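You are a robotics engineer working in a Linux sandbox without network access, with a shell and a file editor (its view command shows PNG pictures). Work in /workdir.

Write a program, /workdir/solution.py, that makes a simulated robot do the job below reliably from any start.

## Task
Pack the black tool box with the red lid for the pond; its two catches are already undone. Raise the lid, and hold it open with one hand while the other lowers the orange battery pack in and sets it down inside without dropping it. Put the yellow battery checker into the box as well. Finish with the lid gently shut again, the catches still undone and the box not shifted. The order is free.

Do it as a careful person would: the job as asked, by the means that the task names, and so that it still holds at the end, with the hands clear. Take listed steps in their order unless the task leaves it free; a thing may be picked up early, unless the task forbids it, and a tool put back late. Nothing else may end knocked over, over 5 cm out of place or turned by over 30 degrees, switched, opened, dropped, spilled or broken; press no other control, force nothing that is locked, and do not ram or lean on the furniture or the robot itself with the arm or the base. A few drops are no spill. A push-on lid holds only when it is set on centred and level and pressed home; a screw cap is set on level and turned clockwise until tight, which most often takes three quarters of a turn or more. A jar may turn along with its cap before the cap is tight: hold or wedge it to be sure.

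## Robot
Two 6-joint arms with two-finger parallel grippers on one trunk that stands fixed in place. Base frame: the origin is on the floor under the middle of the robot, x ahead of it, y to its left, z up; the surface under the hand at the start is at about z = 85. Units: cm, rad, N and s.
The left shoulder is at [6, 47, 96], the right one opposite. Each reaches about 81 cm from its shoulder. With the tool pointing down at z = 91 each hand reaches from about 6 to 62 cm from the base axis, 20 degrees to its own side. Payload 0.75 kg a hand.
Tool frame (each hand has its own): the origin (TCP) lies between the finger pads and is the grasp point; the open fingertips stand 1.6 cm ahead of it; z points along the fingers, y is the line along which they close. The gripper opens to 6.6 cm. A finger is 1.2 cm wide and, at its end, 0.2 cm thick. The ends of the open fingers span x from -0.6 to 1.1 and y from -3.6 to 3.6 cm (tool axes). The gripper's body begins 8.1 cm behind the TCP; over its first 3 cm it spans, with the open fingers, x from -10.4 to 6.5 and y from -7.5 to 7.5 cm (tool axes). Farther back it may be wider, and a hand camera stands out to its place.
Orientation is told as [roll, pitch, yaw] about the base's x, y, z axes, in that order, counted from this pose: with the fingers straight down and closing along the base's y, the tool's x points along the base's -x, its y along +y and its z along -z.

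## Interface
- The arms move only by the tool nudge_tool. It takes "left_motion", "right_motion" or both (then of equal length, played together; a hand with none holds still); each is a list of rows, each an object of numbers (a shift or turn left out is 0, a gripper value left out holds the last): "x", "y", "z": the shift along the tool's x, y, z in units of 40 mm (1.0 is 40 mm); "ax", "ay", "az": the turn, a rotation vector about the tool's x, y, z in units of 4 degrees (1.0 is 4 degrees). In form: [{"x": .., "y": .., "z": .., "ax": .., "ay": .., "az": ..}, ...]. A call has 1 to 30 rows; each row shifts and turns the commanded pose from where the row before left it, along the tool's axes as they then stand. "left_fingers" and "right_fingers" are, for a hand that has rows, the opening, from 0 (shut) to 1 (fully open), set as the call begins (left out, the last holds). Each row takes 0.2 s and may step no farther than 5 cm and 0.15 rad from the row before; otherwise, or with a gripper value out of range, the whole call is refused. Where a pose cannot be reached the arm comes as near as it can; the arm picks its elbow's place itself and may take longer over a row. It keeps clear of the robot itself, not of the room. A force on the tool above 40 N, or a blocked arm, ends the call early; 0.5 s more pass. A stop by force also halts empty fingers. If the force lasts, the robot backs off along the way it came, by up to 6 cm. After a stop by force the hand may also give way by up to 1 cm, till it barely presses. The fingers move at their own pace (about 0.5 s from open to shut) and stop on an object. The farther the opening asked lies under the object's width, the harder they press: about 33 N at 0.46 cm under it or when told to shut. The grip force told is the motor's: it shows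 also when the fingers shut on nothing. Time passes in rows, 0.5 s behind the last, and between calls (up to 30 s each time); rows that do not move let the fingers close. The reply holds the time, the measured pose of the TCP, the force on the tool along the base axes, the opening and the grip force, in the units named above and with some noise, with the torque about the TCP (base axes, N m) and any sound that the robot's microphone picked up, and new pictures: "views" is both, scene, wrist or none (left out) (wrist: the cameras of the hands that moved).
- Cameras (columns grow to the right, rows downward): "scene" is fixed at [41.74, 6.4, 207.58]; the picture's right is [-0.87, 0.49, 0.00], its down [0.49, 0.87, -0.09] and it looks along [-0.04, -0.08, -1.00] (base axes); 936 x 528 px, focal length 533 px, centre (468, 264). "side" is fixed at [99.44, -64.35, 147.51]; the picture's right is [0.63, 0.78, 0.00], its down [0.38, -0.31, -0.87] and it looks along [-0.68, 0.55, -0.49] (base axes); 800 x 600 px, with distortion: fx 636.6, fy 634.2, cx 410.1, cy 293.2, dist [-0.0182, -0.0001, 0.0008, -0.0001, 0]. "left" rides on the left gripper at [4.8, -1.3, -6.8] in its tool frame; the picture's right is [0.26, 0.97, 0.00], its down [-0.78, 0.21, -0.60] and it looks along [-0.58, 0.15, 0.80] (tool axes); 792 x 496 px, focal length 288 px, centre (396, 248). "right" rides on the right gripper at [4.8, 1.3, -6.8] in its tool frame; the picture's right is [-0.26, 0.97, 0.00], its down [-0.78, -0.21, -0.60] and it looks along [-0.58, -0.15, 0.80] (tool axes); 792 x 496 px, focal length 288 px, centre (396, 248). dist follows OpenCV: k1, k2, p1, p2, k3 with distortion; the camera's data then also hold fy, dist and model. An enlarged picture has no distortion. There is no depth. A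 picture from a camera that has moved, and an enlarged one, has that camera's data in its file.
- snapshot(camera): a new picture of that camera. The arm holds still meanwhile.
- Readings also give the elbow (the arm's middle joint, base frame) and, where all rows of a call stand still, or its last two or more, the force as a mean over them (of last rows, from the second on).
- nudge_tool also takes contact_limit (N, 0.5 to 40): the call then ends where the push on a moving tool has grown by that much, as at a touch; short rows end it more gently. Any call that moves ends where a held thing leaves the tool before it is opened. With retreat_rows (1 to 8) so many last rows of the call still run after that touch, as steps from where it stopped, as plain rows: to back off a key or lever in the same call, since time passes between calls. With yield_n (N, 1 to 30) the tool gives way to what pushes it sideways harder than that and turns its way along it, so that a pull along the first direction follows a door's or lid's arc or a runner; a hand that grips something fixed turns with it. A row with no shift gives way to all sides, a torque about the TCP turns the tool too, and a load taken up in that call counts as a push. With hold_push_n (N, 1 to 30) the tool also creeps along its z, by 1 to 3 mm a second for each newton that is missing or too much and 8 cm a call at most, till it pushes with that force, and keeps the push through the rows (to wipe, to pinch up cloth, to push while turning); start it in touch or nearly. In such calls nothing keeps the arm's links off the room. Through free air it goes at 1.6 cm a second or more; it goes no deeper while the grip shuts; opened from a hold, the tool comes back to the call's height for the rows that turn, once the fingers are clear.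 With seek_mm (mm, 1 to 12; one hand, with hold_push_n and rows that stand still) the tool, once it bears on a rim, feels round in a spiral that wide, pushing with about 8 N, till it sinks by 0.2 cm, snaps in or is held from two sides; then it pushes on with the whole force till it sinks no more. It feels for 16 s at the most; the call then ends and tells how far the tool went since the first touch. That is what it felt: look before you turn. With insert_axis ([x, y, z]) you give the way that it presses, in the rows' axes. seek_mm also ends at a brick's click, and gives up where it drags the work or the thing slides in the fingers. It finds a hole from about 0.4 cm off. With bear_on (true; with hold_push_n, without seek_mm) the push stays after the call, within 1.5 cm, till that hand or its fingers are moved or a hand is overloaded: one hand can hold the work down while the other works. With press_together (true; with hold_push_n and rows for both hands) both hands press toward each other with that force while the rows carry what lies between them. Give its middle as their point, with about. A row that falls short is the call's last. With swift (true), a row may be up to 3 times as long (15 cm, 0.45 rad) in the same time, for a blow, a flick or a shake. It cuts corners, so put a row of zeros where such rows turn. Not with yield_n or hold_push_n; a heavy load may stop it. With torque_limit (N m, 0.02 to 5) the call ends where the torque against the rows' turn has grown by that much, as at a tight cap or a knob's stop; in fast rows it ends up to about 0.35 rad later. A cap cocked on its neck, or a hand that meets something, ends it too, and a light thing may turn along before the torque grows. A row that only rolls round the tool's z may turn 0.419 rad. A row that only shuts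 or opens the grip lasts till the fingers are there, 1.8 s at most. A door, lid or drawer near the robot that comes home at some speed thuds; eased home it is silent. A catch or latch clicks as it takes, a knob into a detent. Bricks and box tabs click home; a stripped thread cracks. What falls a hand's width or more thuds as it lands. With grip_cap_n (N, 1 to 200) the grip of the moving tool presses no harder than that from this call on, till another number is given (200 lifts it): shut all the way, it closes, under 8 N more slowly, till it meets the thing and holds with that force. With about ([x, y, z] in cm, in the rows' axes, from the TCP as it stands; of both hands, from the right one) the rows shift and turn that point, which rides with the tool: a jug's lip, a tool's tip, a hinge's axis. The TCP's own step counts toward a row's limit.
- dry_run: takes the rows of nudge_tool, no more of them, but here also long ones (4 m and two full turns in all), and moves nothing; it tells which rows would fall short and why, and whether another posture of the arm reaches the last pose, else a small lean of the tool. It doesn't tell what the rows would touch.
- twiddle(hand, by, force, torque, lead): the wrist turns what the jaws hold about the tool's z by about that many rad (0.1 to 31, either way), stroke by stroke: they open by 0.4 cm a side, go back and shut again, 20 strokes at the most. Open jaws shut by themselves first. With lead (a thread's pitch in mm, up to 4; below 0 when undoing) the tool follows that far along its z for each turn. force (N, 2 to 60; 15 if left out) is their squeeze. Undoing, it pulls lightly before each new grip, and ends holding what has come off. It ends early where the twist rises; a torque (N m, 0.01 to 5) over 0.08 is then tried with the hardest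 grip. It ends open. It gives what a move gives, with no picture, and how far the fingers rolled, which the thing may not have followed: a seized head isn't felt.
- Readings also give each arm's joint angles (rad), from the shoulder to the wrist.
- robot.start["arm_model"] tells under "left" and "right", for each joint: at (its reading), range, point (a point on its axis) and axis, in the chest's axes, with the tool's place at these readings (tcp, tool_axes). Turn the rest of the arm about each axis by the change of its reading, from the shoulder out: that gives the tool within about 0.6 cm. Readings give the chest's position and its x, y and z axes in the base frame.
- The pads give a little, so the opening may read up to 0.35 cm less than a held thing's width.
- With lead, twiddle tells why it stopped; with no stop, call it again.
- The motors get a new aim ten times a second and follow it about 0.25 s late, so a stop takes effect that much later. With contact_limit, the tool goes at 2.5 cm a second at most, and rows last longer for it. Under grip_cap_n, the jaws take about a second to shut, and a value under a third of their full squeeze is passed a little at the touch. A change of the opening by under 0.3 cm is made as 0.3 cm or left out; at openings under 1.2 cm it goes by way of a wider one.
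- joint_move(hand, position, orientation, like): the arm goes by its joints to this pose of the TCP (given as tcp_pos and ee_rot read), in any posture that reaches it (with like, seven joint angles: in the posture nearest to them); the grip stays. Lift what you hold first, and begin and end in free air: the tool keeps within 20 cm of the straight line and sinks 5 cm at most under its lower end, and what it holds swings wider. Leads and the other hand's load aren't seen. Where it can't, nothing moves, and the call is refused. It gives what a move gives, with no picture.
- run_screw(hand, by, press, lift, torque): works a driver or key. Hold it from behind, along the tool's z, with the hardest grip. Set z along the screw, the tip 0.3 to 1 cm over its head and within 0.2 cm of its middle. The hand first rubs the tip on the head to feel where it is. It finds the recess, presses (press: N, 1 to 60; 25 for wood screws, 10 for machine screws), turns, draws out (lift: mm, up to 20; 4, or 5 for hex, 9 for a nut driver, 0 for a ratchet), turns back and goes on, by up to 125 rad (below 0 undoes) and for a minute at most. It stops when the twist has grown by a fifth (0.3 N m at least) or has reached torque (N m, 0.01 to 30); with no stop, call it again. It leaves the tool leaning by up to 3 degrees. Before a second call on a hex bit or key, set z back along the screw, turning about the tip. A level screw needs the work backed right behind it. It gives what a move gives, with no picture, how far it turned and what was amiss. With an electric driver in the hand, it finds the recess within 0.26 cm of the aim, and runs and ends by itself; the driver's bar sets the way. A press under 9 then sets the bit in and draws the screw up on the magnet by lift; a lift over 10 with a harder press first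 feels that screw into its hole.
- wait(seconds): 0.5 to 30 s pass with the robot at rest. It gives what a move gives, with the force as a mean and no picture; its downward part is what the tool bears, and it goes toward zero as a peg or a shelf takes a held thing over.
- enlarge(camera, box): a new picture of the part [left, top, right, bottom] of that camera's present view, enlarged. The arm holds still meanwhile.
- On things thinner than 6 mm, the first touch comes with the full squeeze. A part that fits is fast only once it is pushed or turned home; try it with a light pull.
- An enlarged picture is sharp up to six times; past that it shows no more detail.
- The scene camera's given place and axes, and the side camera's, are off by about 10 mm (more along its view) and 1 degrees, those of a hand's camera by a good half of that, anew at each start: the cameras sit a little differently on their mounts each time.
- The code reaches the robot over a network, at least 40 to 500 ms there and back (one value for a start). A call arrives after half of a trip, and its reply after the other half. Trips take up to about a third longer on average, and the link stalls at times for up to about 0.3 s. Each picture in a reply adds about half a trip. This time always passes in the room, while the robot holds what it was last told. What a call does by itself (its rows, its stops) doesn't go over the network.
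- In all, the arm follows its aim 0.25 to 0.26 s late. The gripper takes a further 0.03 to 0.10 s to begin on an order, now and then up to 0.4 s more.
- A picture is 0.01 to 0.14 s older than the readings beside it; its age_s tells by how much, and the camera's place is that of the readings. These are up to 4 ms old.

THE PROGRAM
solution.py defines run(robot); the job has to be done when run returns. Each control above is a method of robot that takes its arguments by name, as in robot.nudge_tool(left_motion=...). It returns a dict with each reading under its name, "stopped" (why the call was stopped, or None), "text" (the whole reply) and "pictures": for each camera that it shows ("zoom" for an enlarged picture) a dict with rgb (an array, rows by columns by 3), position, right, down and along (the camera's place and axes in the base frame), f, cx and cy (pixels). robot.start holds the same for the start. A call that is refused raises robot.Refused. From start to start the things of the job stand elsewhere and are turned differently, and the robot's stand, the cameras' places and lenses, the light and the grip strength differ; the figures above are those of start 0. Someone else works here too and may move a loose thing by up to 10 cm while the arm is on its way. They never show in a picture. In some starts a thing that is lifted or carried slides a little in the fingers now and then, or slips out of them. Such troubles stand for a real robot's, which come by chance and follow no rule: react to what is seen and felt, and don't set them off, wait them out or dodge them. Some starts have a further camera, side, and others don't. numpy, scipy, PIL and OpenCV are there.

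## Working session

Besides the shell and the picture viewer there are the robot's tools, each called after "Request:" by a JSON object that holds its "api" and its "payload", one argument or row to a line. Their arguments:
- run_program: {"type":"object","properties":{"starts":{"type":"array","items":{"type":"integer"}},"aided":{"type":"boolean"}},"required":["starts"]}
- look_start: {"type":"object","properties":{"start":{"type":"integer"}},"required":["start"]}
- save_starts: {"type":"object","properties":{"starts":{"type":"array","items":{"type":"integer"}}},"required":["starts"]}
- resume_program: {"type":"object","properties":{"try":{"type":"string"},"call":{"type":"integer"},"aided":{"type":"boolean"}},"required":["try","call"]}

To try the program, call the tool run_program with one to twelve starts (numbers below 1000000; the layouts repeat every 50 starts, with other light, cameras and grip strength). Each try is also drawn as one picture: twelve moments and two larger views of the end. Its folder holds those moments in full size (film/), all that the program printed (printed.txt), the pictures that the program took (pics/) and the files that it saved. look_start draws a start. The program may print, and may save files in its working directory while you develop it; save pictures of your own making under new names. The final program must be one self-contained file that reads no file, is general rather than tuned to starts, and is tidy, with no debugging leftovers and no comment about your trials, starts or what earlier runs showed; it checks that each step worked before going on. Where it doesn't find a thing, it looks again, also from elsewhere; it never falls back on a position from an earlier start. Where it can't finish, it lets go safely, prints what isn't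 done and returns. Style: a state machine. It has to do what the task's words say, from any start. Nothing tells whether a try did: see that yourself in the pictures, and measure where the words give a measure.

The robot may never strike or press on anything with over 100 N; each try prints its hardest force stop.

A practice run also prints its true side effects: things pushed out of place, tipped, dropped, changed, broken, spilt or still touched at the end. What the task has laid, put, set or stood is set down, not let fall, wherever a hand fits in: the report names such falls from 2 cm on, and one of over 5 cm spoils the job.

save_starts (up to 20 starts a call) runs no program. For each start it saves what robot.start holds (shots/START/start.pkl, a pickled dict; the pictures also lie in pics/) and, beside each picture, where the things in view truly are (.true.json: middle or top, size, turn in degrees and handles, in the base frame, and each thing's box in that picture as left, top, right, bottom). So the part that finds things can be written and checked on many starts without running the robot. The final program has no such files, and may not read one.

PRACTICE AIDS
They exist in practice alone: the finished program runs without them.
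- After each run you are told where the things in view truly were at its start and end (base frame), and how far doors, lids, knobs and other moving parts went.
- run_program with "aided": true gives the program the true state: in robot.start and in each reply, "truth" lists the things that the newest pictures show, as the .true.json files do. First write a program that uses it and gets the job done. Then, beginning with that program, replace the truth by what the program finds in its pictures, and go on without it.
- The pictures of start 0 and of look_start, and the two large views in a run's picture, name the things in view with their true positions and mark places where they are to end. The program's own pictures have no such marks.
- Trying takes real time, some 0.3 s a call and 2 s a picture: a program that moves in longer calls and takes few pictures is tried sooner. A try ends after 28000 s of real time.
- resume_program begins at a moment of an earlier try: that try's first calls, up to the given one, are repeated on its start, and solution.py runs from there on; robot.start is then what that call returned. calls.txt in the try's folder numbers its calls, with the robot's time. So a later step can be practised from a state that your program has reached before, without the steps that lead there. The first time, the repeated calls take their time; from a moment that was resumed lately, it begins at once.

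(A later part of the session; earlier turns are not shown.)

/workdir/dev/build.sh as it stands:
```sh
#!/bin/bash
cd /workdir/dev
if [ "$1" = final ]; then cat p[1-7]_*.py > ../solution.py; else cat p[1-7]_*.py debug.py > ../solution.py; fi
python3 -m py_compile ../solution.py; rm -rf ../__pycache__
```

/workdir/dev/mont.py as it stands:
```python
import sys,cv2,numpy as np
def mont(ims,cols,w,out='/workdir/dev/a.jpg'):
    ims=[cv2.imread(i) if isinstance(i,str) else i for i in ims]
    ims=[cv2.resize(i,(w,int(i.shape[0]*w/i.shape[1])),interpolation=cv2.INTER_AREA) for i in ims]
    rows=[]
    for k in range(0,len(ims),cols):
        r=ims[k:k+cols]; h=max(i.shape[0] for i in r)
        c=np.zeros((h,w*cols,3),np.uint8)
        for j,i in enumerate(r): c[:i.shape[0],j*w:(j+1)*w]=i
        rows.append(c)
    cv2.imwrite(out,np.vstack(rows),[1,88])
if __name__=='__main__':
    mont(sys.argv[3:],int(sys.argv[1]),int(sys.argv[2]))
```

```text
truly, at the end (base frame, cm): tool box lid middle [40.1, -1.5, 101.7], turned to -0.0 degrees (shut 0.0, open 105.0); radio battery pack middle [35.4, -7.2, 87.9], turned 133.0 degrees; tool box middle [40.3, -1.5, 91.1], turned 85.0 degrees; battery checker middle [37.8, 5.4, 86.9], turned -135.0 degrees; vice jaw middle [23.0, -67.0, 92.0], slid to 0.0 (shut 0.0, open 8.0); vice screw bar middle [15.5, -67.0, 89.6], turned to 0.0 degrees (shut 0.0, open 200.0); hull end cap middle [53.5, 55.0, 85.8], turned -90.0 degrees; brass nut middle [55.2, -54.6, 86.6], turned 2.0 degrees; deck hatch plate middle [55.0, -41.0, 85.3], turned -90.0 degrees; rudder push rod middle [64.6, 43.4, 95.9], slid to -0.0 (shut 0.0, open 0.7); steel parts dish middle [55.0, -58.0, 87.1], turned -90.0 degrees; brass nut middle [57.2, -55.0, 86.6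], turned -90.0 degrees; rudder servo wheel middle [60.8, 29.3, 95.4], turned to 0.0 degrees (shut 0.0, open 45.0); tray power lead middle [56.2, 25.5, 92.1], turned to 0.0 degrees (shut 0.0, open -25.0); brass nut middle [58.4, -56.8, 86.6], turned -67.0 degrees; plane servo wheel middle [63.2, 30.7, 95.3], turned to -0.0 degrees (shut 0.0, open 45.0)
truly, parts that move: tool box lid turns from 0 (shut) to 105 (open) degrees: -0 at the start, -0 to 100.7 on the way, -0 at the end; vice jaw slides from 0 (shut) to 80 (open) mm: 0 at the start, 0 to 0 on the way, 0 at the end; vice screw bar turns from 0 (shut) to 200 (open) degrees: 0 at the start, 0 to 0 on the way, 0 at the end; rudder push rod slides from 0 (shut) to 7 (open) mm: -0 at the start, -0 to -0 on the way, -0 at the end; rudder servo wheel turns from 0 (shut) to 45 (open) degrees: 0 at the start, 0 to 0 on the way, 0 at the end; tray power lead turns from 0 (shut) to -25 (open) degrees: 0 at the start, 0 to 0 on the way, 0 at the end; port drive shaft turns from 0 (shut) to 360 (open) degrees: -0 at the start, -0 to -0 on the way, -0 at the end; right tool box catch turns from 0 (shut) to 100 (open) degrees: 100 at the start, 100 to 100 on the way, 100 at the end
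The lid isn't gently shut with the box in its place; it is lifted and lowered again.
The box is packed and shut.

start 304: the program ran to its end; ended at 458 s after 202 calls; force stops 0; side effects: none; picture: runs/023_start304/film.png
truly, at the start (base frame, cm): tool box lid middle [43.1, -5.1, 101.7], turned to -0.0 degrees (shut 0.0, open 105.0); radio battery pack middle [44.1, -45.5, 87.5], turned -127.0 degrees; tool box middle [43.3, -5.1, 91.1], turned 87.0 degrees; battery checker middle [44.1, 35.9, 86.5], turned -1.0 degrees; vice jaw middle [28.0, -72.0, 92.0], slid to 0.0 (shut 0.0, open 8.0); vice screw bar middle [20.5, -72.0, 89.6], turned to 0.0 degrees (shut 0.0, open 200.0); hull end cap middle [58.5, 50.0, 85.8], turned -90.0 degrees; deck hatch plate middle [60.0, -46.0, 85.3], turned -90.0 degrees
truly, at the end (base frame, cm): tool box lid middle [43.5, -5.4, 101.7], turned to -0.0 degrees (shut 0.0, open 105.0); radio battery pack middle [39.3, -11.2, 87.9], turned -46.0 degrees; tool box middle [43.7, -5.4, 91.1], turned 87.0 degrees; battery checker middle [41.3, 1.3, 86.9], turned -137.0 degrees; vice jaw middle [28.0, -72.0, 92.0], slid to 0.0 (shut 0.0, open 8.0); vice screw bar middle [20.5, -72.0, 89.6], turned to 0.0 degrees (shut 0.0, open 200.0); hull end cap middle [58.5, 50.0, 85.8], turned -90.0 degrees; deck hatch plate middle [60.0, -46.0, 85.3], turned -90.0 degrees; brass nut middle [60.2, -59.6, 86.6], turned 2.0 degrees
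truly, parts that move: tool box lid turns from 0 (shut) to 105 (open) degrees: -0 at the start, -0 to 104.5 on the way, -0 at the end; vice jaw slides from 0 (shut) to 80 (open) mm: 0 at the start, 0 to 0 on the way, 0 at the end; vice screw bar turns from 0 (shut) to 200 (open) degrees: 0 at the start, 0 to 0 on the way, 0 at the end; right tool box catch turns from 0 (shut) to 100 (open) degrees: 100 at the start, 100 to 100 on the way, 100 at the end; tray power lead turns from 0 (shut) to -25 (open) degrees: 0 at the start, 0 to 0 on the way, 0 at the end; rudder servo wheel turns from 0 (shut) to 45 (open) degrees: 0 at the start, 0 to 0 on the way, 0 at the end; plane servo wheel turns from 0 (shut) to 45 (open) degrees: -0 at the start, -0 to -0 on the way, -0 at the end; rudder push rod slides from 0 (shut) to 7 (open) mm: -0 at the start, -0 to -0 on the way, -0 at the end
The box is packed and shut.

start 355: the program ran to its end; ended at 436 s after 229 calls; force stops 0; side effects: none; picture: runs/023_start355/film.png
truly, at the start (base frame, cm): tool box lid middle [36.7, 4.3, 101.7], turned to -0.0 degrees (shut 0.0, open 105.0); radio battery pack middle [36.4, -27.1, 87.5], turned 119.0 degrees; tool box middle [36.5, 4.2, 91.1], turned -76.0 degrees; battery checker middle [39.4, 42.0, 86.5], turned 140.0 degrees; vice jaw middle [23.0, -67.0, 92.0], slid to 0.0 (shut 0.0, open 8.0); vice screw bar middle [15.5, -67.0, 89.6], turned to 0.0 degrees (shut 0.0, open 200.0); hull end cap middle [53.5, 55.0, 85.8], turned -90.0 degrees; brass nut middle [55.2, -54.6, 86.6], turned 2.0 degrees; deck hatch plate middle [55.0, -41.0, 85.3], turned -90.0 degrees; rudder push rod middle [64.6, 43.4, 95.9], slid to -0.0 (shut 0.0, open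 0.7); steel parts dish middle [55.0, -58.0, 87.1], turned -90.0 degrees; brass nut middle [57.2, -55.0, 86.6], turned -90.0 degrees; rudder servo wheel middle [60.8, 29.3, 95.4], turned to 0.0 degrees (shut 0.0, open 45.0); tray power lead middle [56.2, 25.5, 92.1], turned to 0.0 degrees (shut 0.0, open -25.0); brass nut middle [58.4, -56.8, 86.6], turned -67.0 degrees; port drive shaft middle [65.2, 49.6, 92.8], turned to -0.0 degrees (shut 0.0, open 360.0)
truly, at the end (base frame, cm): tool box lid middle [36.6, 4.4, 101.7], turned to -0.0 degrees (shut 0.0, open 105.0); radio battery pack middle [42.5, -4.1, 87.9], turned -17.0 degrees; tool box middle [36.4, 4.4, 91.1], turned -76.0 degrees; battery checker middle [33.1, 8.9, 86.9], turned 46.0 degrees; vice jaw middle [23.0, -67.0, 92.0], slid to 0.0 (shut 0.0, open 8.0); vice screw bar middle [15.5, -67.0, 89.6], turned to 0.0 degrees (shut 0.0, open 200.0); hull end cap middle [53.5, 55.0, 85.8], turned -90.0 degrees; brass nut middle [55.2, -54.6, 86.6], turned 2.0 degrees; rudder push rod middle [64.6, 43.4, 95.9], slid to -0.0 (shut 0.0, open 0.7); deck hatch plate middle [55.0, -41.0, 85.3], turned -90.0 degrees; steel parts dish middle [55.0, -58.0, 87.1], turned -90.0 degrees; brass nut middle [57.2, -55.0, 86.6], turned -90.0 degrees; rudder servo wheel middle [60.8, 29.3, 95.4], turned to 0.0 degrees (shut 0.0, open 45.0); tray power lead middle [56.2, 25.5, 92.1], turned to 0.0 degrees (shut 0.0, open -25.0); left tool box catch middle [21.8, 12.3, 93.7], turned to 100.0 degrees (shut 0.0, open 100.0); port drive shaft middle [65.2, 49.6, 92.8], turned to -0.0 degrees (shut 0.0, open 360.0)
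truly, parts that move: tool box lid turns from 0 (shut) to 105 (open) degrees: -0 at the start, -0 to 102.2 on the way, -0 at the end; vice jaw slides from 0 (shut) to 80 (open) mm: 0 at the start, 0 to 0 on the way, 0 at the end; vice screw bar turns from 0 (shut) to 200 (open) degrees: 0 at the start, 0 to 0 on the way, 0 at the end; rudder push rod slides from 0 (shut) to 7 (open) mm: -0 at the start, -0 to -0 on the way, -0 at the end; rudder servo wheel turns from 0 (shut) to 45 (open) degrees: 0 at the start, 0 to 0 on the way, 0 at the end; tray power lead turns from 0 (shut) to -25 (open) degrees: 0 at the start, 0 to 0 on the way, 0 at the end; port drive shaft turns from 0 (shut) to 360 (open) degrees: -0 at the start, -0 to -0 on the way, -0 at the end; left tool box catch turns from 0 (shut) to 100 (open) degrees: 100 at the start, 100 to 100 on the way, 100 at the end
Setback: the checker isn't where it was
The box is packed and shut.

start 408: the program ran to its end; ended at 458 s after 216 calls; force stops 11, the hardest at 40 N; side effects: none; picture: runs/023_start408/film.png
truly, at the start (base frame, cm): tool box lid middle [38.0, 8.4, 101.7], turned to -0.0 degrees (shut 0.0, open 105.0); radio battery pack middle [35.0, -26.3, 87.5], turned 66.0 degrees; tool box middle [38.2, 8.5, 91.1], turned 98.0 degrees; battery checker middle [30.4, 35.9, 86.5], turned 132.0 degrees; vice jaw middle [23.0, -67.0, 92.0], slid to 0.0 (shut 0.0, open 8.0); vice screw bar middle [15.5, -67.0, 89.6], turned to 0.0 degrees (shut 0.0, open 200.0); hull end cap middle [53.5, 55.0, 85.8], turned -90.0 degrees; right tool box catch middle [49.0, 21.2, 93.7], turned to 100.0 degrees (shut 0.0, open 100.0); brass nut middle [55.2, -54.6, 86.6], turned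 2.0 degrees; deck hatch plate middle [55.0, -41.0, 85.3], turned -90.0 degrees; rudder push rod middle [64.6, 43.4, 95.9], slid to -0.0 (shut 0.0, open 0.7); steel parts dish middle [55.0, -58.0, 87.1], turned -90.0 degrees; brass nut middle [57.2, -55.0, 86.6], turned -90.0 degrees; rudder servo wheel middle [60.8, 29.3, 95.4], turned to 0.0 degrees (shut 0.0, open 45.0); tray power lead middle [56.2, 25.5, 92.1], turned to 0.0 degrees (shut 0.0, open -25.0); brass nut middle [58.4, -56.8, 86.6], turned -67.0 degrees
truly, at the end (base frame, cm): tool box lid middle [20.2, 3.4, 106.7], turned to 105.0 degrees (shut 0.0, open 105.0); radio battery pack middle [35.0, 0.9, 87.9], turned 147.0 degrees; tool box middle [37.8, 7.1, 91.1], turned 102.0 degrees; battery checker middle [36.9, 14.6, 86.9], turned 49.0 degrees; vice jaw middle [23.0, -67.0, 92.0], slid to 0.0 (shut 0.0, open 8.0); vice screw bar middle [15.5, -67.0, 89.6], turned to 0.0 degrees (shut 0.0, open 200.0); right tool box catch middle [47.6, 20.6, 93.7], turned to 100.0 degrees (shut 0.0, open 100.0); hull end cap middle [53.5, 55.0, 85.8], turned -90.0 degrees; brass nut middle [55.2, -54.6, 86.6], turned 2.0 degrees; rudder push rod middle [64.6, 43.4, 95.9], slid to -0.0 (shut 0.0, open 0.7); deck hatch plate middle [55.0, -41.0, 85.3], turned -90.0 degrees; steel parts dish middle [55.0, -58.0, 87.1], turned -90.0 degrees; brass nut middle [57.2, -55.0, 86.6], turned -90.0 degrees; rudder servo wheel middle [60.8, 29.3, 95.4], turned to 0.0 degrees (shut 0.0, open 45.0); tray power lead middle [56.2, 25.5, 92.1], turned to 0.0 degrees (shut 0.0, open -25.0); brass nut middle [58.4, -56.8, 86.6], turned -67.0 degrees
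truly, parts that move: tool box lid turns from 0 (shut) to 105 (open) degrees: -0 at the start, -0 to 105 on the way, 105 at the end; vice jaw slides from 0 (shut) to 80 (open) mm: 0 at the start, 0 to 0 on the way, 0 at the end; vice screw bar turns from 0 (shut) to 200 (open) degrees: 0 at the start, 0 to 0 on the way, 0 at the end; right tool box catch turns from 0 (shut) to 100 (open) degrees: 100 at the start, 100 to 100 on the way, 100 at the end; rudder push rod slides from 0 (shut) to 7 (open) mm: -0 at the start, -0 to -0 on the way, -0 at the end; rudder servo wheel turns from 0 (shut) to 45 (open) degrees: 0 at the start, 0 to 0 on the way, 0 at the end; tray power lead turns from 0 (shut) to -25 (open) degrees: 0 at the start, 0 to 0 on the way, 0 at the end; plane servo wheel turns from 0 (shut) to 45 (open) degrees: -0 at the start, -0 to -0 on the way, -0 at the end
Setback: the left hand missed the lid's bar
Setback: the lid hasn't followed the hand
Setback: stopped in row 3 (right hand): the force on the tool passed its limit at 40 N (the readings are from after the stop); the commanded pose is now the measured one
Setback: stopped in row 2 (right hand): the force on the tool passed its limit at 40 N (the readings are from after the stop); the commanded pose is now the measured one
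Setback: stopped in row 4 (right hand): the force on the tool passed its limit at 40 N (the readings are from after the stop); the commanded pose is now the measured one
Setback: stopped in row 4 (right hand): the force on the tool passed its limit at 40 N (the readings are from after the stop); the commanded pose is now the measured one
Setback: stopped in row 4 (right hand): the force on the tool passed its limit at 40 N (the readings are from after the stop); the commanded pose is now the measured one
Setback: stopped in row 4 (right hand): the force on the tool passed its limit at 40 N (the readings are from after the stop); the commanded pose is now the measured one
Setback: stopped in row 4 (right hand): the force on the tool passed its limit at 40 N (the readings are from after the stop); the commanded pose is now the measured one
Setback: stopped in row 3 (right hand): the force on the tool passed its limit at 40 N (the readings are from after the stop); the commanded pose is now the measured one
Setback: stopped in row 2 (right hand): the force on the tool passed its limit at 40 N (the readings are from after the stop); the commanded pose is now the measured one
Setback: stopped in row 3 (right hand): the force on the tool passed its limit at 40 N (the readings are from after the stop); the commanded pose is now the measured one
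Setback: stopped in row 2 (right hand): the force on the tool passed its limit at 40 N (the readings are from after the stop); the commanded pose is now the measured one
Not done: the lid isn't shut; the box has shifted

start 459: the program ran to its end; ended at 411 s after 197 calls; force stops 0; side effects: none; picture: runs/023_start459/film.png
truly, at the start (base frame, cm): tool box lid middle [43.1, -3.9, 101.7], turned to -0.0 degrees (shut 0.0, open 105.0); radio battery pack middle [45.9, -26.4, 87.5], turned 47.0 degrees; tool box middle [43.1, -4.1, 91.1], turned 6.0 degrees; battery checker middle [35.9, 36.5, 86.5], turned -43.0 degrees; vice jaw middle [28.0, -62.0, 92.0], slid to 0.0 (shut 0.0, open 8.0); vice screw bar middle [20.5, -62.0, 89.6], turned to 0.0 degrees (shut 0.0, open 200.0); left tool box catch middle [33.2, -17.5, 93.7], turned to 100.0 degrees (shut 0.0, open 100.0); brass nut middle [60.2, -49.6, 86.6], turned 2.0 degrees; tray power lead middle [61.2, 30.5, 92.1], turned to 0.0 degrees (shut 0.0, open -25.0); steel parts dish middle [60.0, -53.0, 87.1], turned -90.0 degrees; rudder servo wheel middle [65.8, 34.3, 95.4], turned to 0.0 degrees (shut 0.0, open 45.0); hull end cap middle [58.5, 60.0, 85.8], turned -90.0 degrees; brass nut middle [62.2, -50.0, 86.6], turned -90.0 degrees; deck hatch plate middle [60.0, -36.0, 85.3], turned -90.0 degrees; rudder push rod middle [69.6, 48.4, 95.9], slid to -0.0 (shut 0.0, open 0.7); brass nut middle [63.4, -51.8, 86.6], turned -67.0 degrees
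truly, at the end (base frame, cm): tool box lid middle [42.9, -3.7, 101.7], turned to -0.0 degrees (shut 0.0, open 105.0); radio battery pack middle [43.3, -1.5, 87.9], turned 64.0 degrees; tool box middle [43.0, -3.9, 91.1], turned 6.0 degrees; battery checker middle [32.7, -2.8, 86.9], turned 130.0 degrees; vice jaw middle [28.0, -62.0, 92.0], slid to 0.0 (shut 0.0, open 8.0); vice screw bar middle [20.5, -62.0, 89.6], turned to 0.0 degrees (shut 0.0, open 200.0); left tool box catch middle [33.2, -17.4, 93.7], turned to 100.0 degrees (shut 0.0, open 100.0); tray power lead middle [61.2, 30.5, 92.1], turned to 0.0 degrees (shut 0.0, open -25.0); brass nut middle [60.2, -49.6, 86.6], turned 2.0 degrees; rudder servo wheel middle [65.8, 34.3, 95.4], turned to 0.0 degrees (shut 0.0, open 45.0); hull end cap middle [58.5, 60.0, 85.8], turned -90.0 degrees; steel parts dish middle [60.0, -53.0, 87.1], turned -90.0 degrees; rudder push rod middle [69.6, 48.4, 95.9], slid to -0.0 (shut 0.0, open 0.7); brass nut middle [62.2, -50.0, 86.6], turned -90.0 degrees; plane servo wheel middle [68.2, 35.7, 95.3], turned to -0.0 degrees (shut 0.0, open 45.0); deck hatch plate middle [60.0, -36.0, 85.3], turned -90.0 degrees
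truly, parts that move: tool box lid turns from 0 (shut) to 105 (open) degrees: -0 at the start, -0 to 80.8 on the way, -0 at the end; vice jaw slides from 0 (shut) to 80 (open) mm: 0 at the start, 0 to 0 on the way, 0 at the end; vice screw bar turns from 0 (shut) to 200 (open) degrees: 0 at the start, 0 to 0 on the way, 0 at the end; left tool box catch turns from 0 (shut) to 100 (open) degrees: 100 at the start, 100 to 100 on the way, 100 at the end; tray power lead turns from 0 (shut) to -25 (open) degrees: 0 at the start, 0 to 0 on the way, 0 at the end; rudder servo wheel turns from 0 (shut) to 45 (open) degrees: 0 at the start, 0 to 0 on the way, 0 at the end; rudder push rod slides from 0 (shut) to 7 (open) mm: -0 at the start, -0 to -0 on the way, -0 at the end; plane servo wheel turns from 0 (shut) to 45 (open) degrees: -0 at the start, -0 to -0 on the way, -0 at the end
Setback: the checker isn't where it was
The box is packed and shut.

start 510: the program ran to its end; ended at 397 s after 201 calls; force stops 0; side effects: none; picture: runs/023_start510/film.png
truly, at the start (base frame, cm): tool box lid middle [40.6, -0.4, 101.7], turned to -0.0 degrees (shut 0.0, open 105.0); radio battery pack middle [50.9, -28.1, 87.5], turned 12.0 degrees; tool box middle [40.4, -0.4, 91.1], turned -89.0 degrees; battery checker middle [40.1, 28.6, 86.5], turned -123.0 degrees; vice jaw middle [28.0, -67.0, 92.0], slid to 0.0 (shut 0.0, open 8.0); vice screw bar middle [20.5, -67.0, 89.6], turned to 0.0 degrees (shut 0.0, open 200.0); right tool box catch middle [28.1, -11.7, 93.7], turned to 100.0 degrees (shut 0.0, open 100.0); hull end cap middle [58.5, 55.0, 85.8], turned -90.0 degrees; brass nut middle [60.2, -54.6, 86.6], turned 2.0 degrees; left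 tool box catch middle [28.0, 10.7, 93.7], turned to 100.0 degrees (shut 0.0, open 100.0); deck hatch plate middle [60.0, -41.0, 85.3], turned -90.0 degrees; steel parts dish middle [60.0, -58.0, 87.1], turned -90.0 degrees; brass nut middle [62.2, -55.0, 86.6], turned -90.0 degrees; rudder push rod middle [69.6, 43.4, 95.9], slid to -0.0 (shut 0.0, open 0.7); tray power lead middle [61.2, 25.5, 92.1], turned to 0.0 degrees (shut 0.0, open -25.0); rudder servo wheel middle [65.8, 29.3, 95.4], turned to 0.0 degrees (shut 0.0, open 45.0)
truly, at the end (base frame, cm): tool box lid middle [40.6, -0.2, 101.7], turned to -0.0 degrees (shut 0.0, open 105.0); radio battery pack middle [44.4, -9.1, 87.9], turned -47.0 degrees; tool box middle [40.4, -0.2, 91.1], turned -90.0 degrees; battery checker middle [43.0, 9.6, 86.9], turned 35.0 degrees; vice jaw middle [28.0, -67.0, 92.0], slid to 0.0 (shut 0.0, open 8.0); vice screw bar middle [20.5, -67.0, 89.6], turned to 0.0 degrees (shut 0.0, open 200.0); hull end cap middle [58.5, 55.0, 85.8], turned -90.0 degrees; right tool box catch middle [28.1, -11.5, 93.7], turned to 100.0 degrees (shut 0.0, open 100.0); left tool box catch middle [28.0, 10.9, 93.7], turned to 100.0 degrees (shut 0.0, open 100.0); brass nut middle [60.2, -54.6, 86.6], turned 2.0 degrees; deck hatch plate middle [60.0, -41.0, 85.3], turned -90.0 degrees; steel parts dish middle [60.0, -58.0, 87.1], turned -90.0 degrees; rudder push rod middle [69.6, 43.4, 95.9], slid to -0.0 (shut 0.0, open 0.7); brass nut middle [62.2, -55.0, 86.6], turned -90.0 degrees; tray power lead middle [61.2, 25.5, 92.1], turned to 0.0 degrees (shut 0.0, open -25.0); rudder servo wheel middle [65.8, 29.3, 95.4], turned to 0.0 degrees (shut 0.0, open 45.0)
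truly, parts that move: tool box lid turns from 0 (shut) to 105 (open) degrees: -0 at the start, -0 to 90.5 on the way, -0 at the end; vice jaw slides from 0 (shut) to 80 (open) mm: 0 at the start, 0 to 0 on the way, 0 at the end; vice screw bar turns from 0 (shut) to 200 (open) degrees: 0 at the start, 0 to 0 on the way, 0 at the end; right tool box catch turns from 0 (shut) to 100 (open) degrees: 100 at the start, 100 to 100 on the way, 100 at the end; left tool box catch turns from 0 (shut) to 100 (open) degrees: 100 at the start, 100 to 100 on the way, 100 at the end; rudder push rod slides from 0 (shut) to 7 (open) mm: -0 at the start, -0 to -0 on the way, -0 at the end; tray power lead turns from 0 (shut) to -25 (open) degrees: 0 at the start, 0 to 0 on the way, 0 at the end; rudder servo wheel turns from 0 (shut) to 45 (open) degrees: 0 at the start, 0 to 0 on the way, 0 at the end
The box is packed and shut.

start 566: the program ran to its end; ended at 456 s after 204 calls; force stops 0; side effects: none; picture: runs/023_start566/film.png
truly, at the start (base frame, cm): tool box lid middle [35.2, 5.1, 101.7], turned to -0.0 degrees (shut 0.0, open 105.0); radio battery pack middle [28.4, -37.7, 87.5], turned -103.0 degrees; tool box middle [35.0, 5.1, 91.1], turned -91.0 degrees; battery checker middle [40.9, 31.9, 86.5], turned 174.0 degrees; vice jaw middle [23.0, -67.0, 92.0], slid to 0.0 (shut 0.0, open 8.0); vice screw bar middle [15.5, -67.0, 89.6], turned to 0.0 degrees (shut 0.0, open 200.0); left tool box catch middle [22.8, 16.5, 93.7], turned to 100.0 degrees (shut 0.0, open 100.0); hull end cap middle [53.5, 55.0, 85.8], turned -90.0 degrees; brass nut middle [55.2, -54.6, 86.6], turned 2.0 degrees; deck hatch plate middle [55.0, -41.0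, 85.3], turned -90.0 degrees; rudder push rod middle [64.6, 43.4, 95.9], slid to -0.0 (shut 0.0, open 0.7); steel parts dish middle [55.0, -58.0, 87.1], turned -90.0 degrees; brass nut middle [57.2, -55.0, 86.6], turned -90.0 degrees; rudder servo wheel middle [60.8, 29.3, 95.4], turned to 0.0 degrees (shut 0.0, open 45.0); tray power lead middle [56.2, 25.5, 92.1], turned to 0.0 degrees (shut 0.0, open -25.0); brass nut middle [58.4, -56.8, 86.6], turned -67.0 degrees
truly, at the end (base frame, cm): tool box lid middle [35.0, 5.4, 101.7], turned to -0.0 degrees (shut 0.0, open 105.0); radio battery pack middle [38.2, -4.7, 87.9], turned -33.0 degrees; tool box middle [34.8, 5.4, 91.1], turned -90.0 degrees; battery checker middle [36.9, 16.5, 86.9], turned -144.0 degrees; vice jaw middle [23.0, -67.0, 92.0], slid to 0.0 (shut 0.0, open 8.0); vice screw bar middle [15.5, -67.0, 89.6], turned to 0.0 degrees (shut 0.0, open 200.0); left tool box catch middle [22.5, 16.7, 93.7], turned to 100.0 degrees (shut 0.0, open 100.0); hull end cap middle [53.5, 55.0, 85.8], turned -90.0 degrees; brass nut middle [55.2, -54.6, 86.6], turned 2.0 degrees; deck hatch plate middle [55.0, -41.0, 85.3], turned -90.0 degrees; steel parts dish middle [55.0, -58.0, 87.1], turned -90.0 degrees; rudder push rod middle [64.6, 43.4, 95.9], slid to -0.0 (shut 0.0, open 0.7); brass nut middle [57.2, -55.0, 86.6], turned -90.0 degrees; rudder servo wheel middle [60.8, 29.3, 95.4], turned to 0.0 degrees (shut 0.0, open 45.0); tray power lead middle [56.2, 25.5, 92.1], turned to 0.0 degrees (shut 0.0, open -25.0); brass nut middle [58.4, -56.8, 86.6], turned -67.0 degrees
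truly, parts that move: tool box lid turns from 0 (shut) to 105 (open) degrees: -0 at the start, -0 to 91.5 on the way, -0 at the end; vice jaw slides from 0 (shut) to 80 (open) mm: 0 at the start, 0 to 0 on the way, 0 at the end; vice screw bar turns from 0 (shut) to 200 (open) degrees: 0 at the start, 0 to 0 on the way, 0 at the end; left tool box catch turns from 0 (shut) to 100 (open) degrees: 100 at the start, 100 to 100 on the way, 100 at the end; rudder push rod slides from 0 (shut) to 7 (open) mm: -0 at the start, -0 to -0 on the way, -0 at the end; rudder servo wheel turns from 0 (shut) to 45 (open) degrees: 0 at the start, 0 to 0 on the way, 0 at the end; tray power lead turns from 0 (shut) to -25 (open) degrees: 0 at the start, 0 to 0 on the way, 0 at the end; right tool box catch turns from 0 (shut) to 100 (open) degrees: 100 at the start, 100 to 100 on the way, 100 at the end
The box is packed and shut.

start 617: the program ran to its end; ended at 398 s after 199 calls; force stops 0; side effects: none; picture: runs/023_start617/film.png
truly, at the start (base frame, cm): tool box lid middle [42.0, -0.7, 101.7], turned to -0.0 degrees (shut 0.0, open 105.0); radio battery pack middle [43.3, -30.8, 87.5], turned -84.0 degrees; tool box middle [42.0, -0.9, 91.1], turned 2.0 degrees; battery checker middle [44.4, 30.5, 86.5], turned 174.0 degrees; vice jaw middle [28.0, -62.0, 92.0], slid to 0.0 (shut 0.0, open 8.0); vice screw bar middle [20.5, -62.0, 89.6], turned to 0.0 degrees (shut 0.0, open 200.0); left tool box catch middle [31.2, -13.6, 93.7], turned to 100.0 degrees (shut 0.0, open 100.0); brass nut middle [60.2, -49.6, 86.6], turned 2.0 degrees; steel parts dish middle [60.0, -53.0, 87.1], turned -90.0 degrees; tray power lead middle [61.2, 30.5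, 92.1], turned to 0.0 degrees (shut 0.0, open -25.0); rudder servo wheel middle [65.8, 34.3, 95.4], turned to 0.0 degrees (shut 0.0, open 45.0); hull end cap middle [58.5, 60.0, 85.8], turned -90.0 degrees; brass nut middle [62.2, -50.0, 86.6], turned -90.0 degrees; deck hatch plate middle [60.0, -36.0, 85.3], turned -90.0 degrees; rudder push rod middle [69.6, 48.4, 95.9], slid to -0.0 (shut 0.0, open 0.7); brass nut middle [63.4, -51.8, 86.6], turned -67.0 degrees
truly, at the end (base frame, cm): tool box lid middle [41.8, -0.6, 101.7], turned to -0.0 degrees (shut 0.0, open 105.0); radio battery pack middle [42.4, 2.9, 87.9], turned -119.0 degrees; tool box middle [41.8, -0.8, 91.1], turned 3.0 degrees; battery checker middle [29.9, 1.3, 86.9], turned 138.0 degrees; vice jaw middle [28.0, -62.0, 92.0], slid to 0.0 (shut 0.0, open 8.0); vice screw bar middle [20.5, -62.0, 89.6], turned to 0.0 degrees (shut 0.0, open 200.0); left tool box catch middle [31.2, -13.7, 93.7], turned to 100.0 degrees (shut 0.0, open 100.0); tray power lead middle [61.2, 30.5, 92.1], turned to 0.0 degrees (shut 0.0, open -25.0); brass nut middle [60.2, -49.6, 86.6], turned 2.0 degrees; steel parts dish middle [60.0, -53.0, 87.1], turned -90.0 degrees; rudder servo wheel middle [65.8, 34.3, 95.4], turned to 0.0 degrees (shut 0.0, open 45.0); hull end cap middle [58.5, 60.0, 85.8], turned -90.0 degrees; brass nut middle [62.2, -50.0, 86.6], turned -90.0 degrees; rudder push rod middle [69.6, 48.4, 95.9], slid to -0.0 (shut 0.0, open 0.7); deck hatch plate middle [60.0, -36.0, 85.3], turned -90.0 degrees
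truly, parts that move: tool box lid turns from 0 (shut) to 105 (open) degrees: -0 at the start, -0 to 78.8 on the way, -0 at the end; vice jaw slides from 0 (shut) to 80 (open) mm: 0 at the start, 0 to 0 on the way, 0 at the end; vice screw bar turns from 0 (shut) to 200 (open) degrees: 0 at the start, 0 to 0 on the way, 0 at the end; left tool box catch turns from 0 (shut) to 100 (open) degrees: 100 at the start, 100 to 100 on the way, 100 at the end; tray power lead turns from 0 (shut) to -25 (open) degrees: 0 at the start, 0 to 0 on the way, 0 at the end; rudder servo wheel turns from 0 (shut) to 45 (open) degrees: 0 at the start, 0 to 0 on the way, 0 at the end; rudder push rod slides from 0 (shut) to 7 (open) mm: -0 at the start, -0 to -0 on the way, -0 at the end; right tool box catch turns from 0 (shut) to 100 (open) degrees: 100 at the start, 100 to 100 on the way, 100 at the end
The box is packed and shut.

start 668: the program ran to its end; ended at 446 s after 215 calls; force stops 0; side effects: none; picture: runs/023_start668/film.png
truly, at the start (base frame, cm): tool box lid middle [42.7, -12.4, 101.7], turned to -0.0 degrees (shut 0.0, open 105.0); radio battery pack middle [34.5, -43.1, 87.5], turned -39.0 degrees; tool box middle [42.5, -12.4, 91.1], turned -95.0 degrees; battery checker middle [34.9, 23.0, 86.5], turned 169.0 degrees; right tool box catch middle [29.2, -22.4, 93.7], turned to 100.0 degrees (shut 0.0, open 100.0); vice jaw middle [23.0, -72.0, 92.0], slid to 0.0 (shut 0.0, open 8.0); hull end cap middle [53.5, 50.0, 85.8], turned -90.0 degrees; vice screw bar middle [15.5, -72.0, 89.6], turned to 0.0 degrees (shut 0.0, open 200.0); deck hatch plate middle [55.0, -46.0, 85.3], turned -90.0 degrees; brass nut middle [55.2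, -59.6, 86.6], turned 2.0 degrees; rudder push rod middle [64.6, 38.4, 95.9], slid to -0.0 (shut 0.0, open 0.7); steel parts dish middle [55.0, -63.0, 87.1], turned -90.0 degrees; brass nut middle [57.2, -60.0, 86.6], turned -90.0 degrees; port drive shaft middle [65.2, 44.6, 92.8], turned to -0.0 degrees (shut 0.0, open 360.0); brass nut middle [58.4, -61.8, 86.6], turned -67.0 degrees; rudder servo wheel middle [60.8, 24.3, 95.4], turned to 0.0 degrees (shut 0.0, open 45.0)
truly, at the end (base frame, cm): tool box lid middle [42.7, -12.3, 101.7], turned to -0.0 degrees (shut 0.0, open 105.0); radio battery pack middle [45.5, -17.9, 87.9], turned -154.0 degrees; tool box middle [42.5, -12.2, 91.1], turned -95.0 degrees; battery checker middle [46.4, -5.5, 86.9], turned -50.0 degrees; right tool box catch middle [29.2, -22.2, 93.7], turned to 100.0 degrees (shut 0.0, open 100.0); vice jaw middle [23.0, -72.0, 92.0], slid to 0.0 (shut 0.0, open 8.0); hull end cap middle [53.5, 50.0, 85.8], turned -90.0 degrees; vice screw bar middle [15.5, -72.0, 89.6], turned to 0.0 degrees (shut 0.0, open 200.0); deck hatch plate middle [55.0, -46.0, 85.3], turned -90.0 degrees; brass nut middle [55.2, -59.6, 86.6], turned 2.0 degrees; rudder push rod middle [64.6, 38.4, 95.9], slid to -0.0 (shut 0.0, open 0.7); steel parts dish middle [55.0, -63.0, 87.1], turned -90.0 degrees; brass nut middle [57.2, -60.0, 86.6], turned -90.0 degrees; port drive shaft middle [65.2, 44.6, 92.8], turned to -0.0 degrees (shut 0.0, open 360.0); brass nut middle [58.4, -61.8, 86.6], turned -67.0 degrees; rudder servo wheel middle [60.8, 24.3, 95.4], turned to 0.0 degrees (shut 0.0, open 45.0)
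truly, parts that move: tool box lid turns from 0 (shut) to 105 (open) degrees: -0 at the start, -0 to 91.1 on the way, -0 at the end; right tool box catch turns from 0 (shut) to 100 (open) degrees: 100 at the start, 100 to 100 on the way, 100 at the end; vice jaw slides from 0 (shut) to 80 (open) mm: 0 at the start, 0 to 0 on the way, 0 at the end; vice screw bar turns from 0 (shut) to 200 (open) degrees: 0 at the start, 0 to 0 on the way, 0 at the end; rudder push rod slides from 0 (shut) to 7 (open) mm: -0 at the start, -0 to -0 on the way, -0 at the end; port drive shaft turns from 0 (shut) to 360 (open) degrees: -0 at the start, -0 to -0 on the way, -0 at the end; rudder servo wheel turns from 0 (shut) to 45 (open) degrees: 0 at the start, 0 to 0 on the way, 0 at the end; left tool box catch turns from 0 (shut) to 100 (open) degrees: 100 at the start, 100 to 100 on the way, 100 at the end
The box is packed and shut.
```

View /workdir/runs/023_start408/film.png

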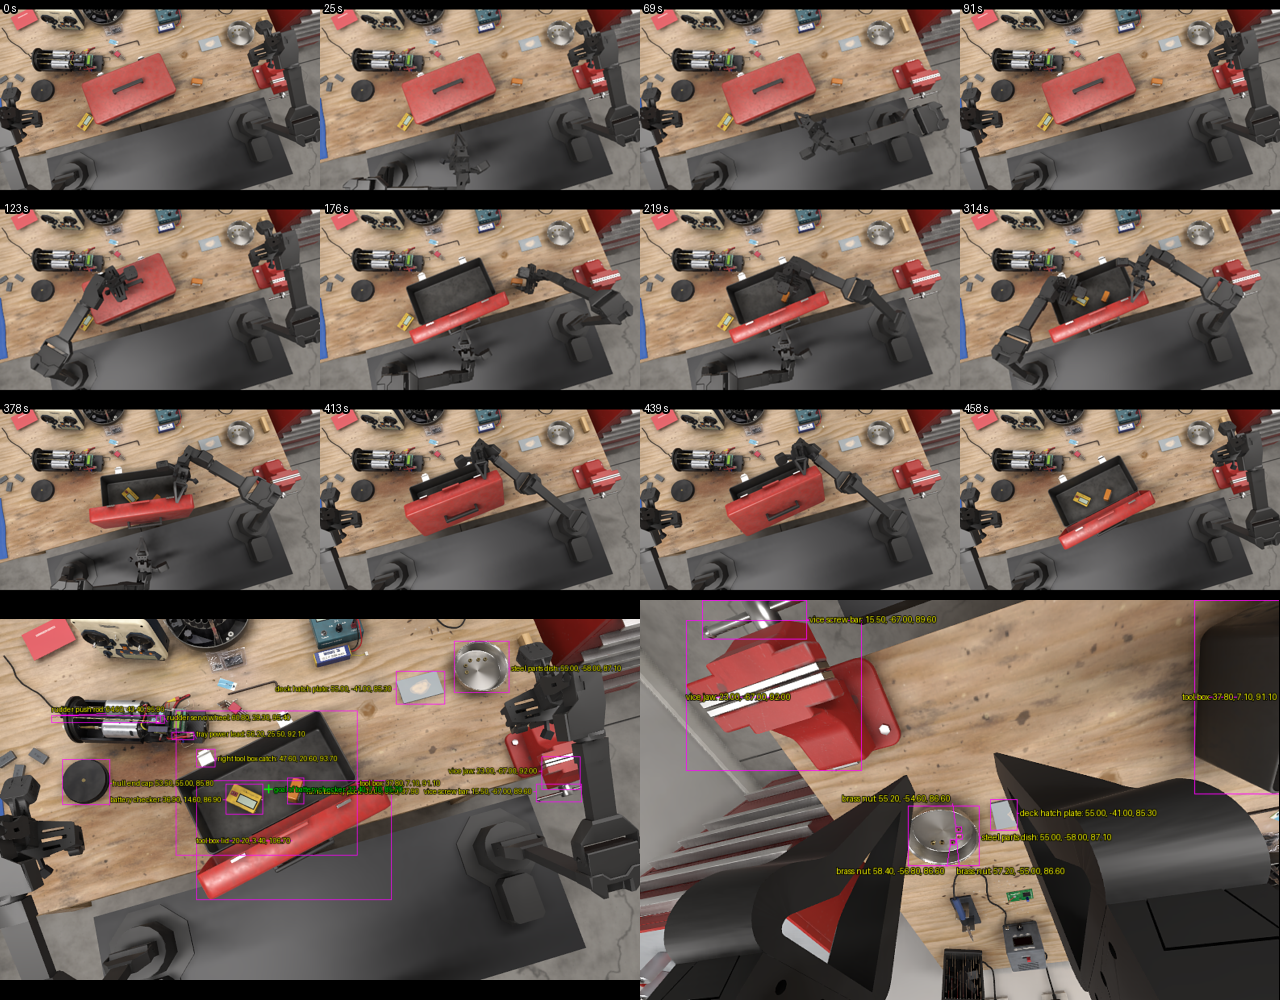

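```bash
cd /workdir/runs/023_start408; ls film pics | tr '\n' ' '; echo; sed -n '150,216p' calls.txt | cut -c1-60 | tr '\n' ';'
```

```text
film: 00_0s.png 01_25s.png 02_69s.png 03_91s.png 04_123s.png 05_176s.png 06_219s.png 07_314s.png 08_378s.png 09_413s.png 10_439s.png 11_458s.png  pics: 000_left.json 000_left.png 000_right.json 000_right.png 000_scene.json 000_scene.png 000_side.json 000_side.png 001_scene.json 001_scene.png 002_zoom.json 002_zoom.png 005_left.json 005_left.png 008_left.json 008_left.png 013_left.json 013_left.png 020_right.json 020_right.png 023_right.json 023_right.png 028_right.json 028_right.png 033_scene.json 033_scene.png 034_left.json 034_left.png 035_right.json 035_right.png 036_scene.json 036_scene.png 037_left.json 037_left.png 042_zoom.json 042_zoom.png 043_left.json 043_left.png 047_left.json 047_left.png 057_zoom.json 057_zoom.png 064_zoom.json 064_zoom.png 069_zoom.json 069_zoom.png 076_zoom.json 076_zoom.png 079_right.json 079_right.png 082_right.json 082_right.png 089_right.json 089_right.png 093_right.json 093_right.png 094_zoom.json 094_zoom.png 103_right.json 103_right.png 117_right.json 117_right.png 121_zoom.json 121_zoom.png 122_right.json 122_right.png 125_right.json 125_right.png 133_zoom.json 133_zoom.png 136_left.json 136_left.png 139_left.json 139_left.png 143_left.json 143_left.png 147_left.json 147_left.png 148_zoom.json 148_zoom.png 158_left.json 158_left.png 170_left.json 170_left.png 172_zoom.json 172_zoom.png 177_zoom.json 177_zoom.png 180_zoom.json 180_zoom.png 184_zoom.json 184_zoom.png 185_scene.json 185_scene.png 189_zoom.json 189_zoom.png 190_scene.json 190_scene.png 191_left.json 191_left.png 194_left.json 194_left.png 203_scene.json 203_scene.png 209_zoom.json 209_zoom.png 210_scene.json 210_scene.png 214_zoom.json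 214_zoom.png 215_scene.json 215_scene.png 217_scene.json 217_scene.png 222_scene.json 222_scene.png 225_scene.json 225_scene.png 228_scene.json 228_scene.png 231_scene.json 231_scene.png 234_scene.json 234_scene.png 237_scene.json 237_scene.png 240_scene.json 240_scene.png 243_scene.json 243_scene.png 
150 342.1 s nudge_tool;151 343.6 s nudge_tool;152 344.1 s enlarge;153 344.8 s snapshot;154 353.6 s nudge_tool;155 356.6 s nudge_tool;156 358.1 s nudge_tool;157 358.6 s enlarge;158 359.4 s snapshot;159 360.2 s snapshot;160 362.1 s nudge_tool;161 363.6 s nudge_tool;162 364.0 s snapshot;163 366.0 s nudge_tool;164 367.4 s nudge_tool;165 368.8 s nudge_tool;166 370.2 s nudge_tool;167 372.4 s nudge_tool;168 374.4 s nudge_tool;169 375.8 s nudge_tool;170 377.4 s nudge_tool;171 377.8 s snapshot;172 386.5 s nudge_tool;173 388.6 s nudge_tool;174 390.6 s nudge_tool;175 392.0 s nudge_tool;176 393.4 s nudge_tool;177 393.9 s enlarge;178 394.6 s snapshot;179 396.9 s nudge_tool;180 398.5 s nudge_tool;181 399.9 s nudge_tool;182 400.4 s enlarge;183 401.2 s snapshot;184 403.5 s nudge_tool;185 404.0 s snapshot;186 406.4 s nudge_tool;187 408.4 s nudge_tool;188 410.4 s nudge_tool;189 412.1 s nudge_tool;190 412.5 s snapshot;191 414.6 s nudge_tool;192 416.3 s nudge_tool;193 416.8 s snapshot;194 419.3 s nudge_tool;195 421.1 s nudge_tool;196 421.4 s snapshot;197 423.6 s nudge_tool;198 425.4 s nudge_tool;199 425.9 s snapshot;200 428.1 s nudge_tool;201 429.9 s nudge_tool;202 430.3 s snapshot;203 432.5 s nudge_tool;204 434.3 s nudge_tool;205 434.7 s snapshot;206 437.0 s nudge_tool;207 438.9 s nudge_tool;208 439.3 s snapshot;209 442.0 s nudge_tool;210 443.7 s nudge_tool;211 444.3 s snapshot;212 446.6 s nudge_tool;213 447.9 s nudge_tool;214 449.6 s nudge_tool;215 451.0 s nudge_tool;216 457.7 s nudge_tool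;
```

```bash
cd /workdir/dev && ./build.sh && python3 mont.py 3 520 ../runs/023_start408/pics/{172_zoom,177_zoom,180_zoom,184_zoom,185_scene,189_zoom,191_left,194_left,203_scene}.png
```

```text
(no output)
```

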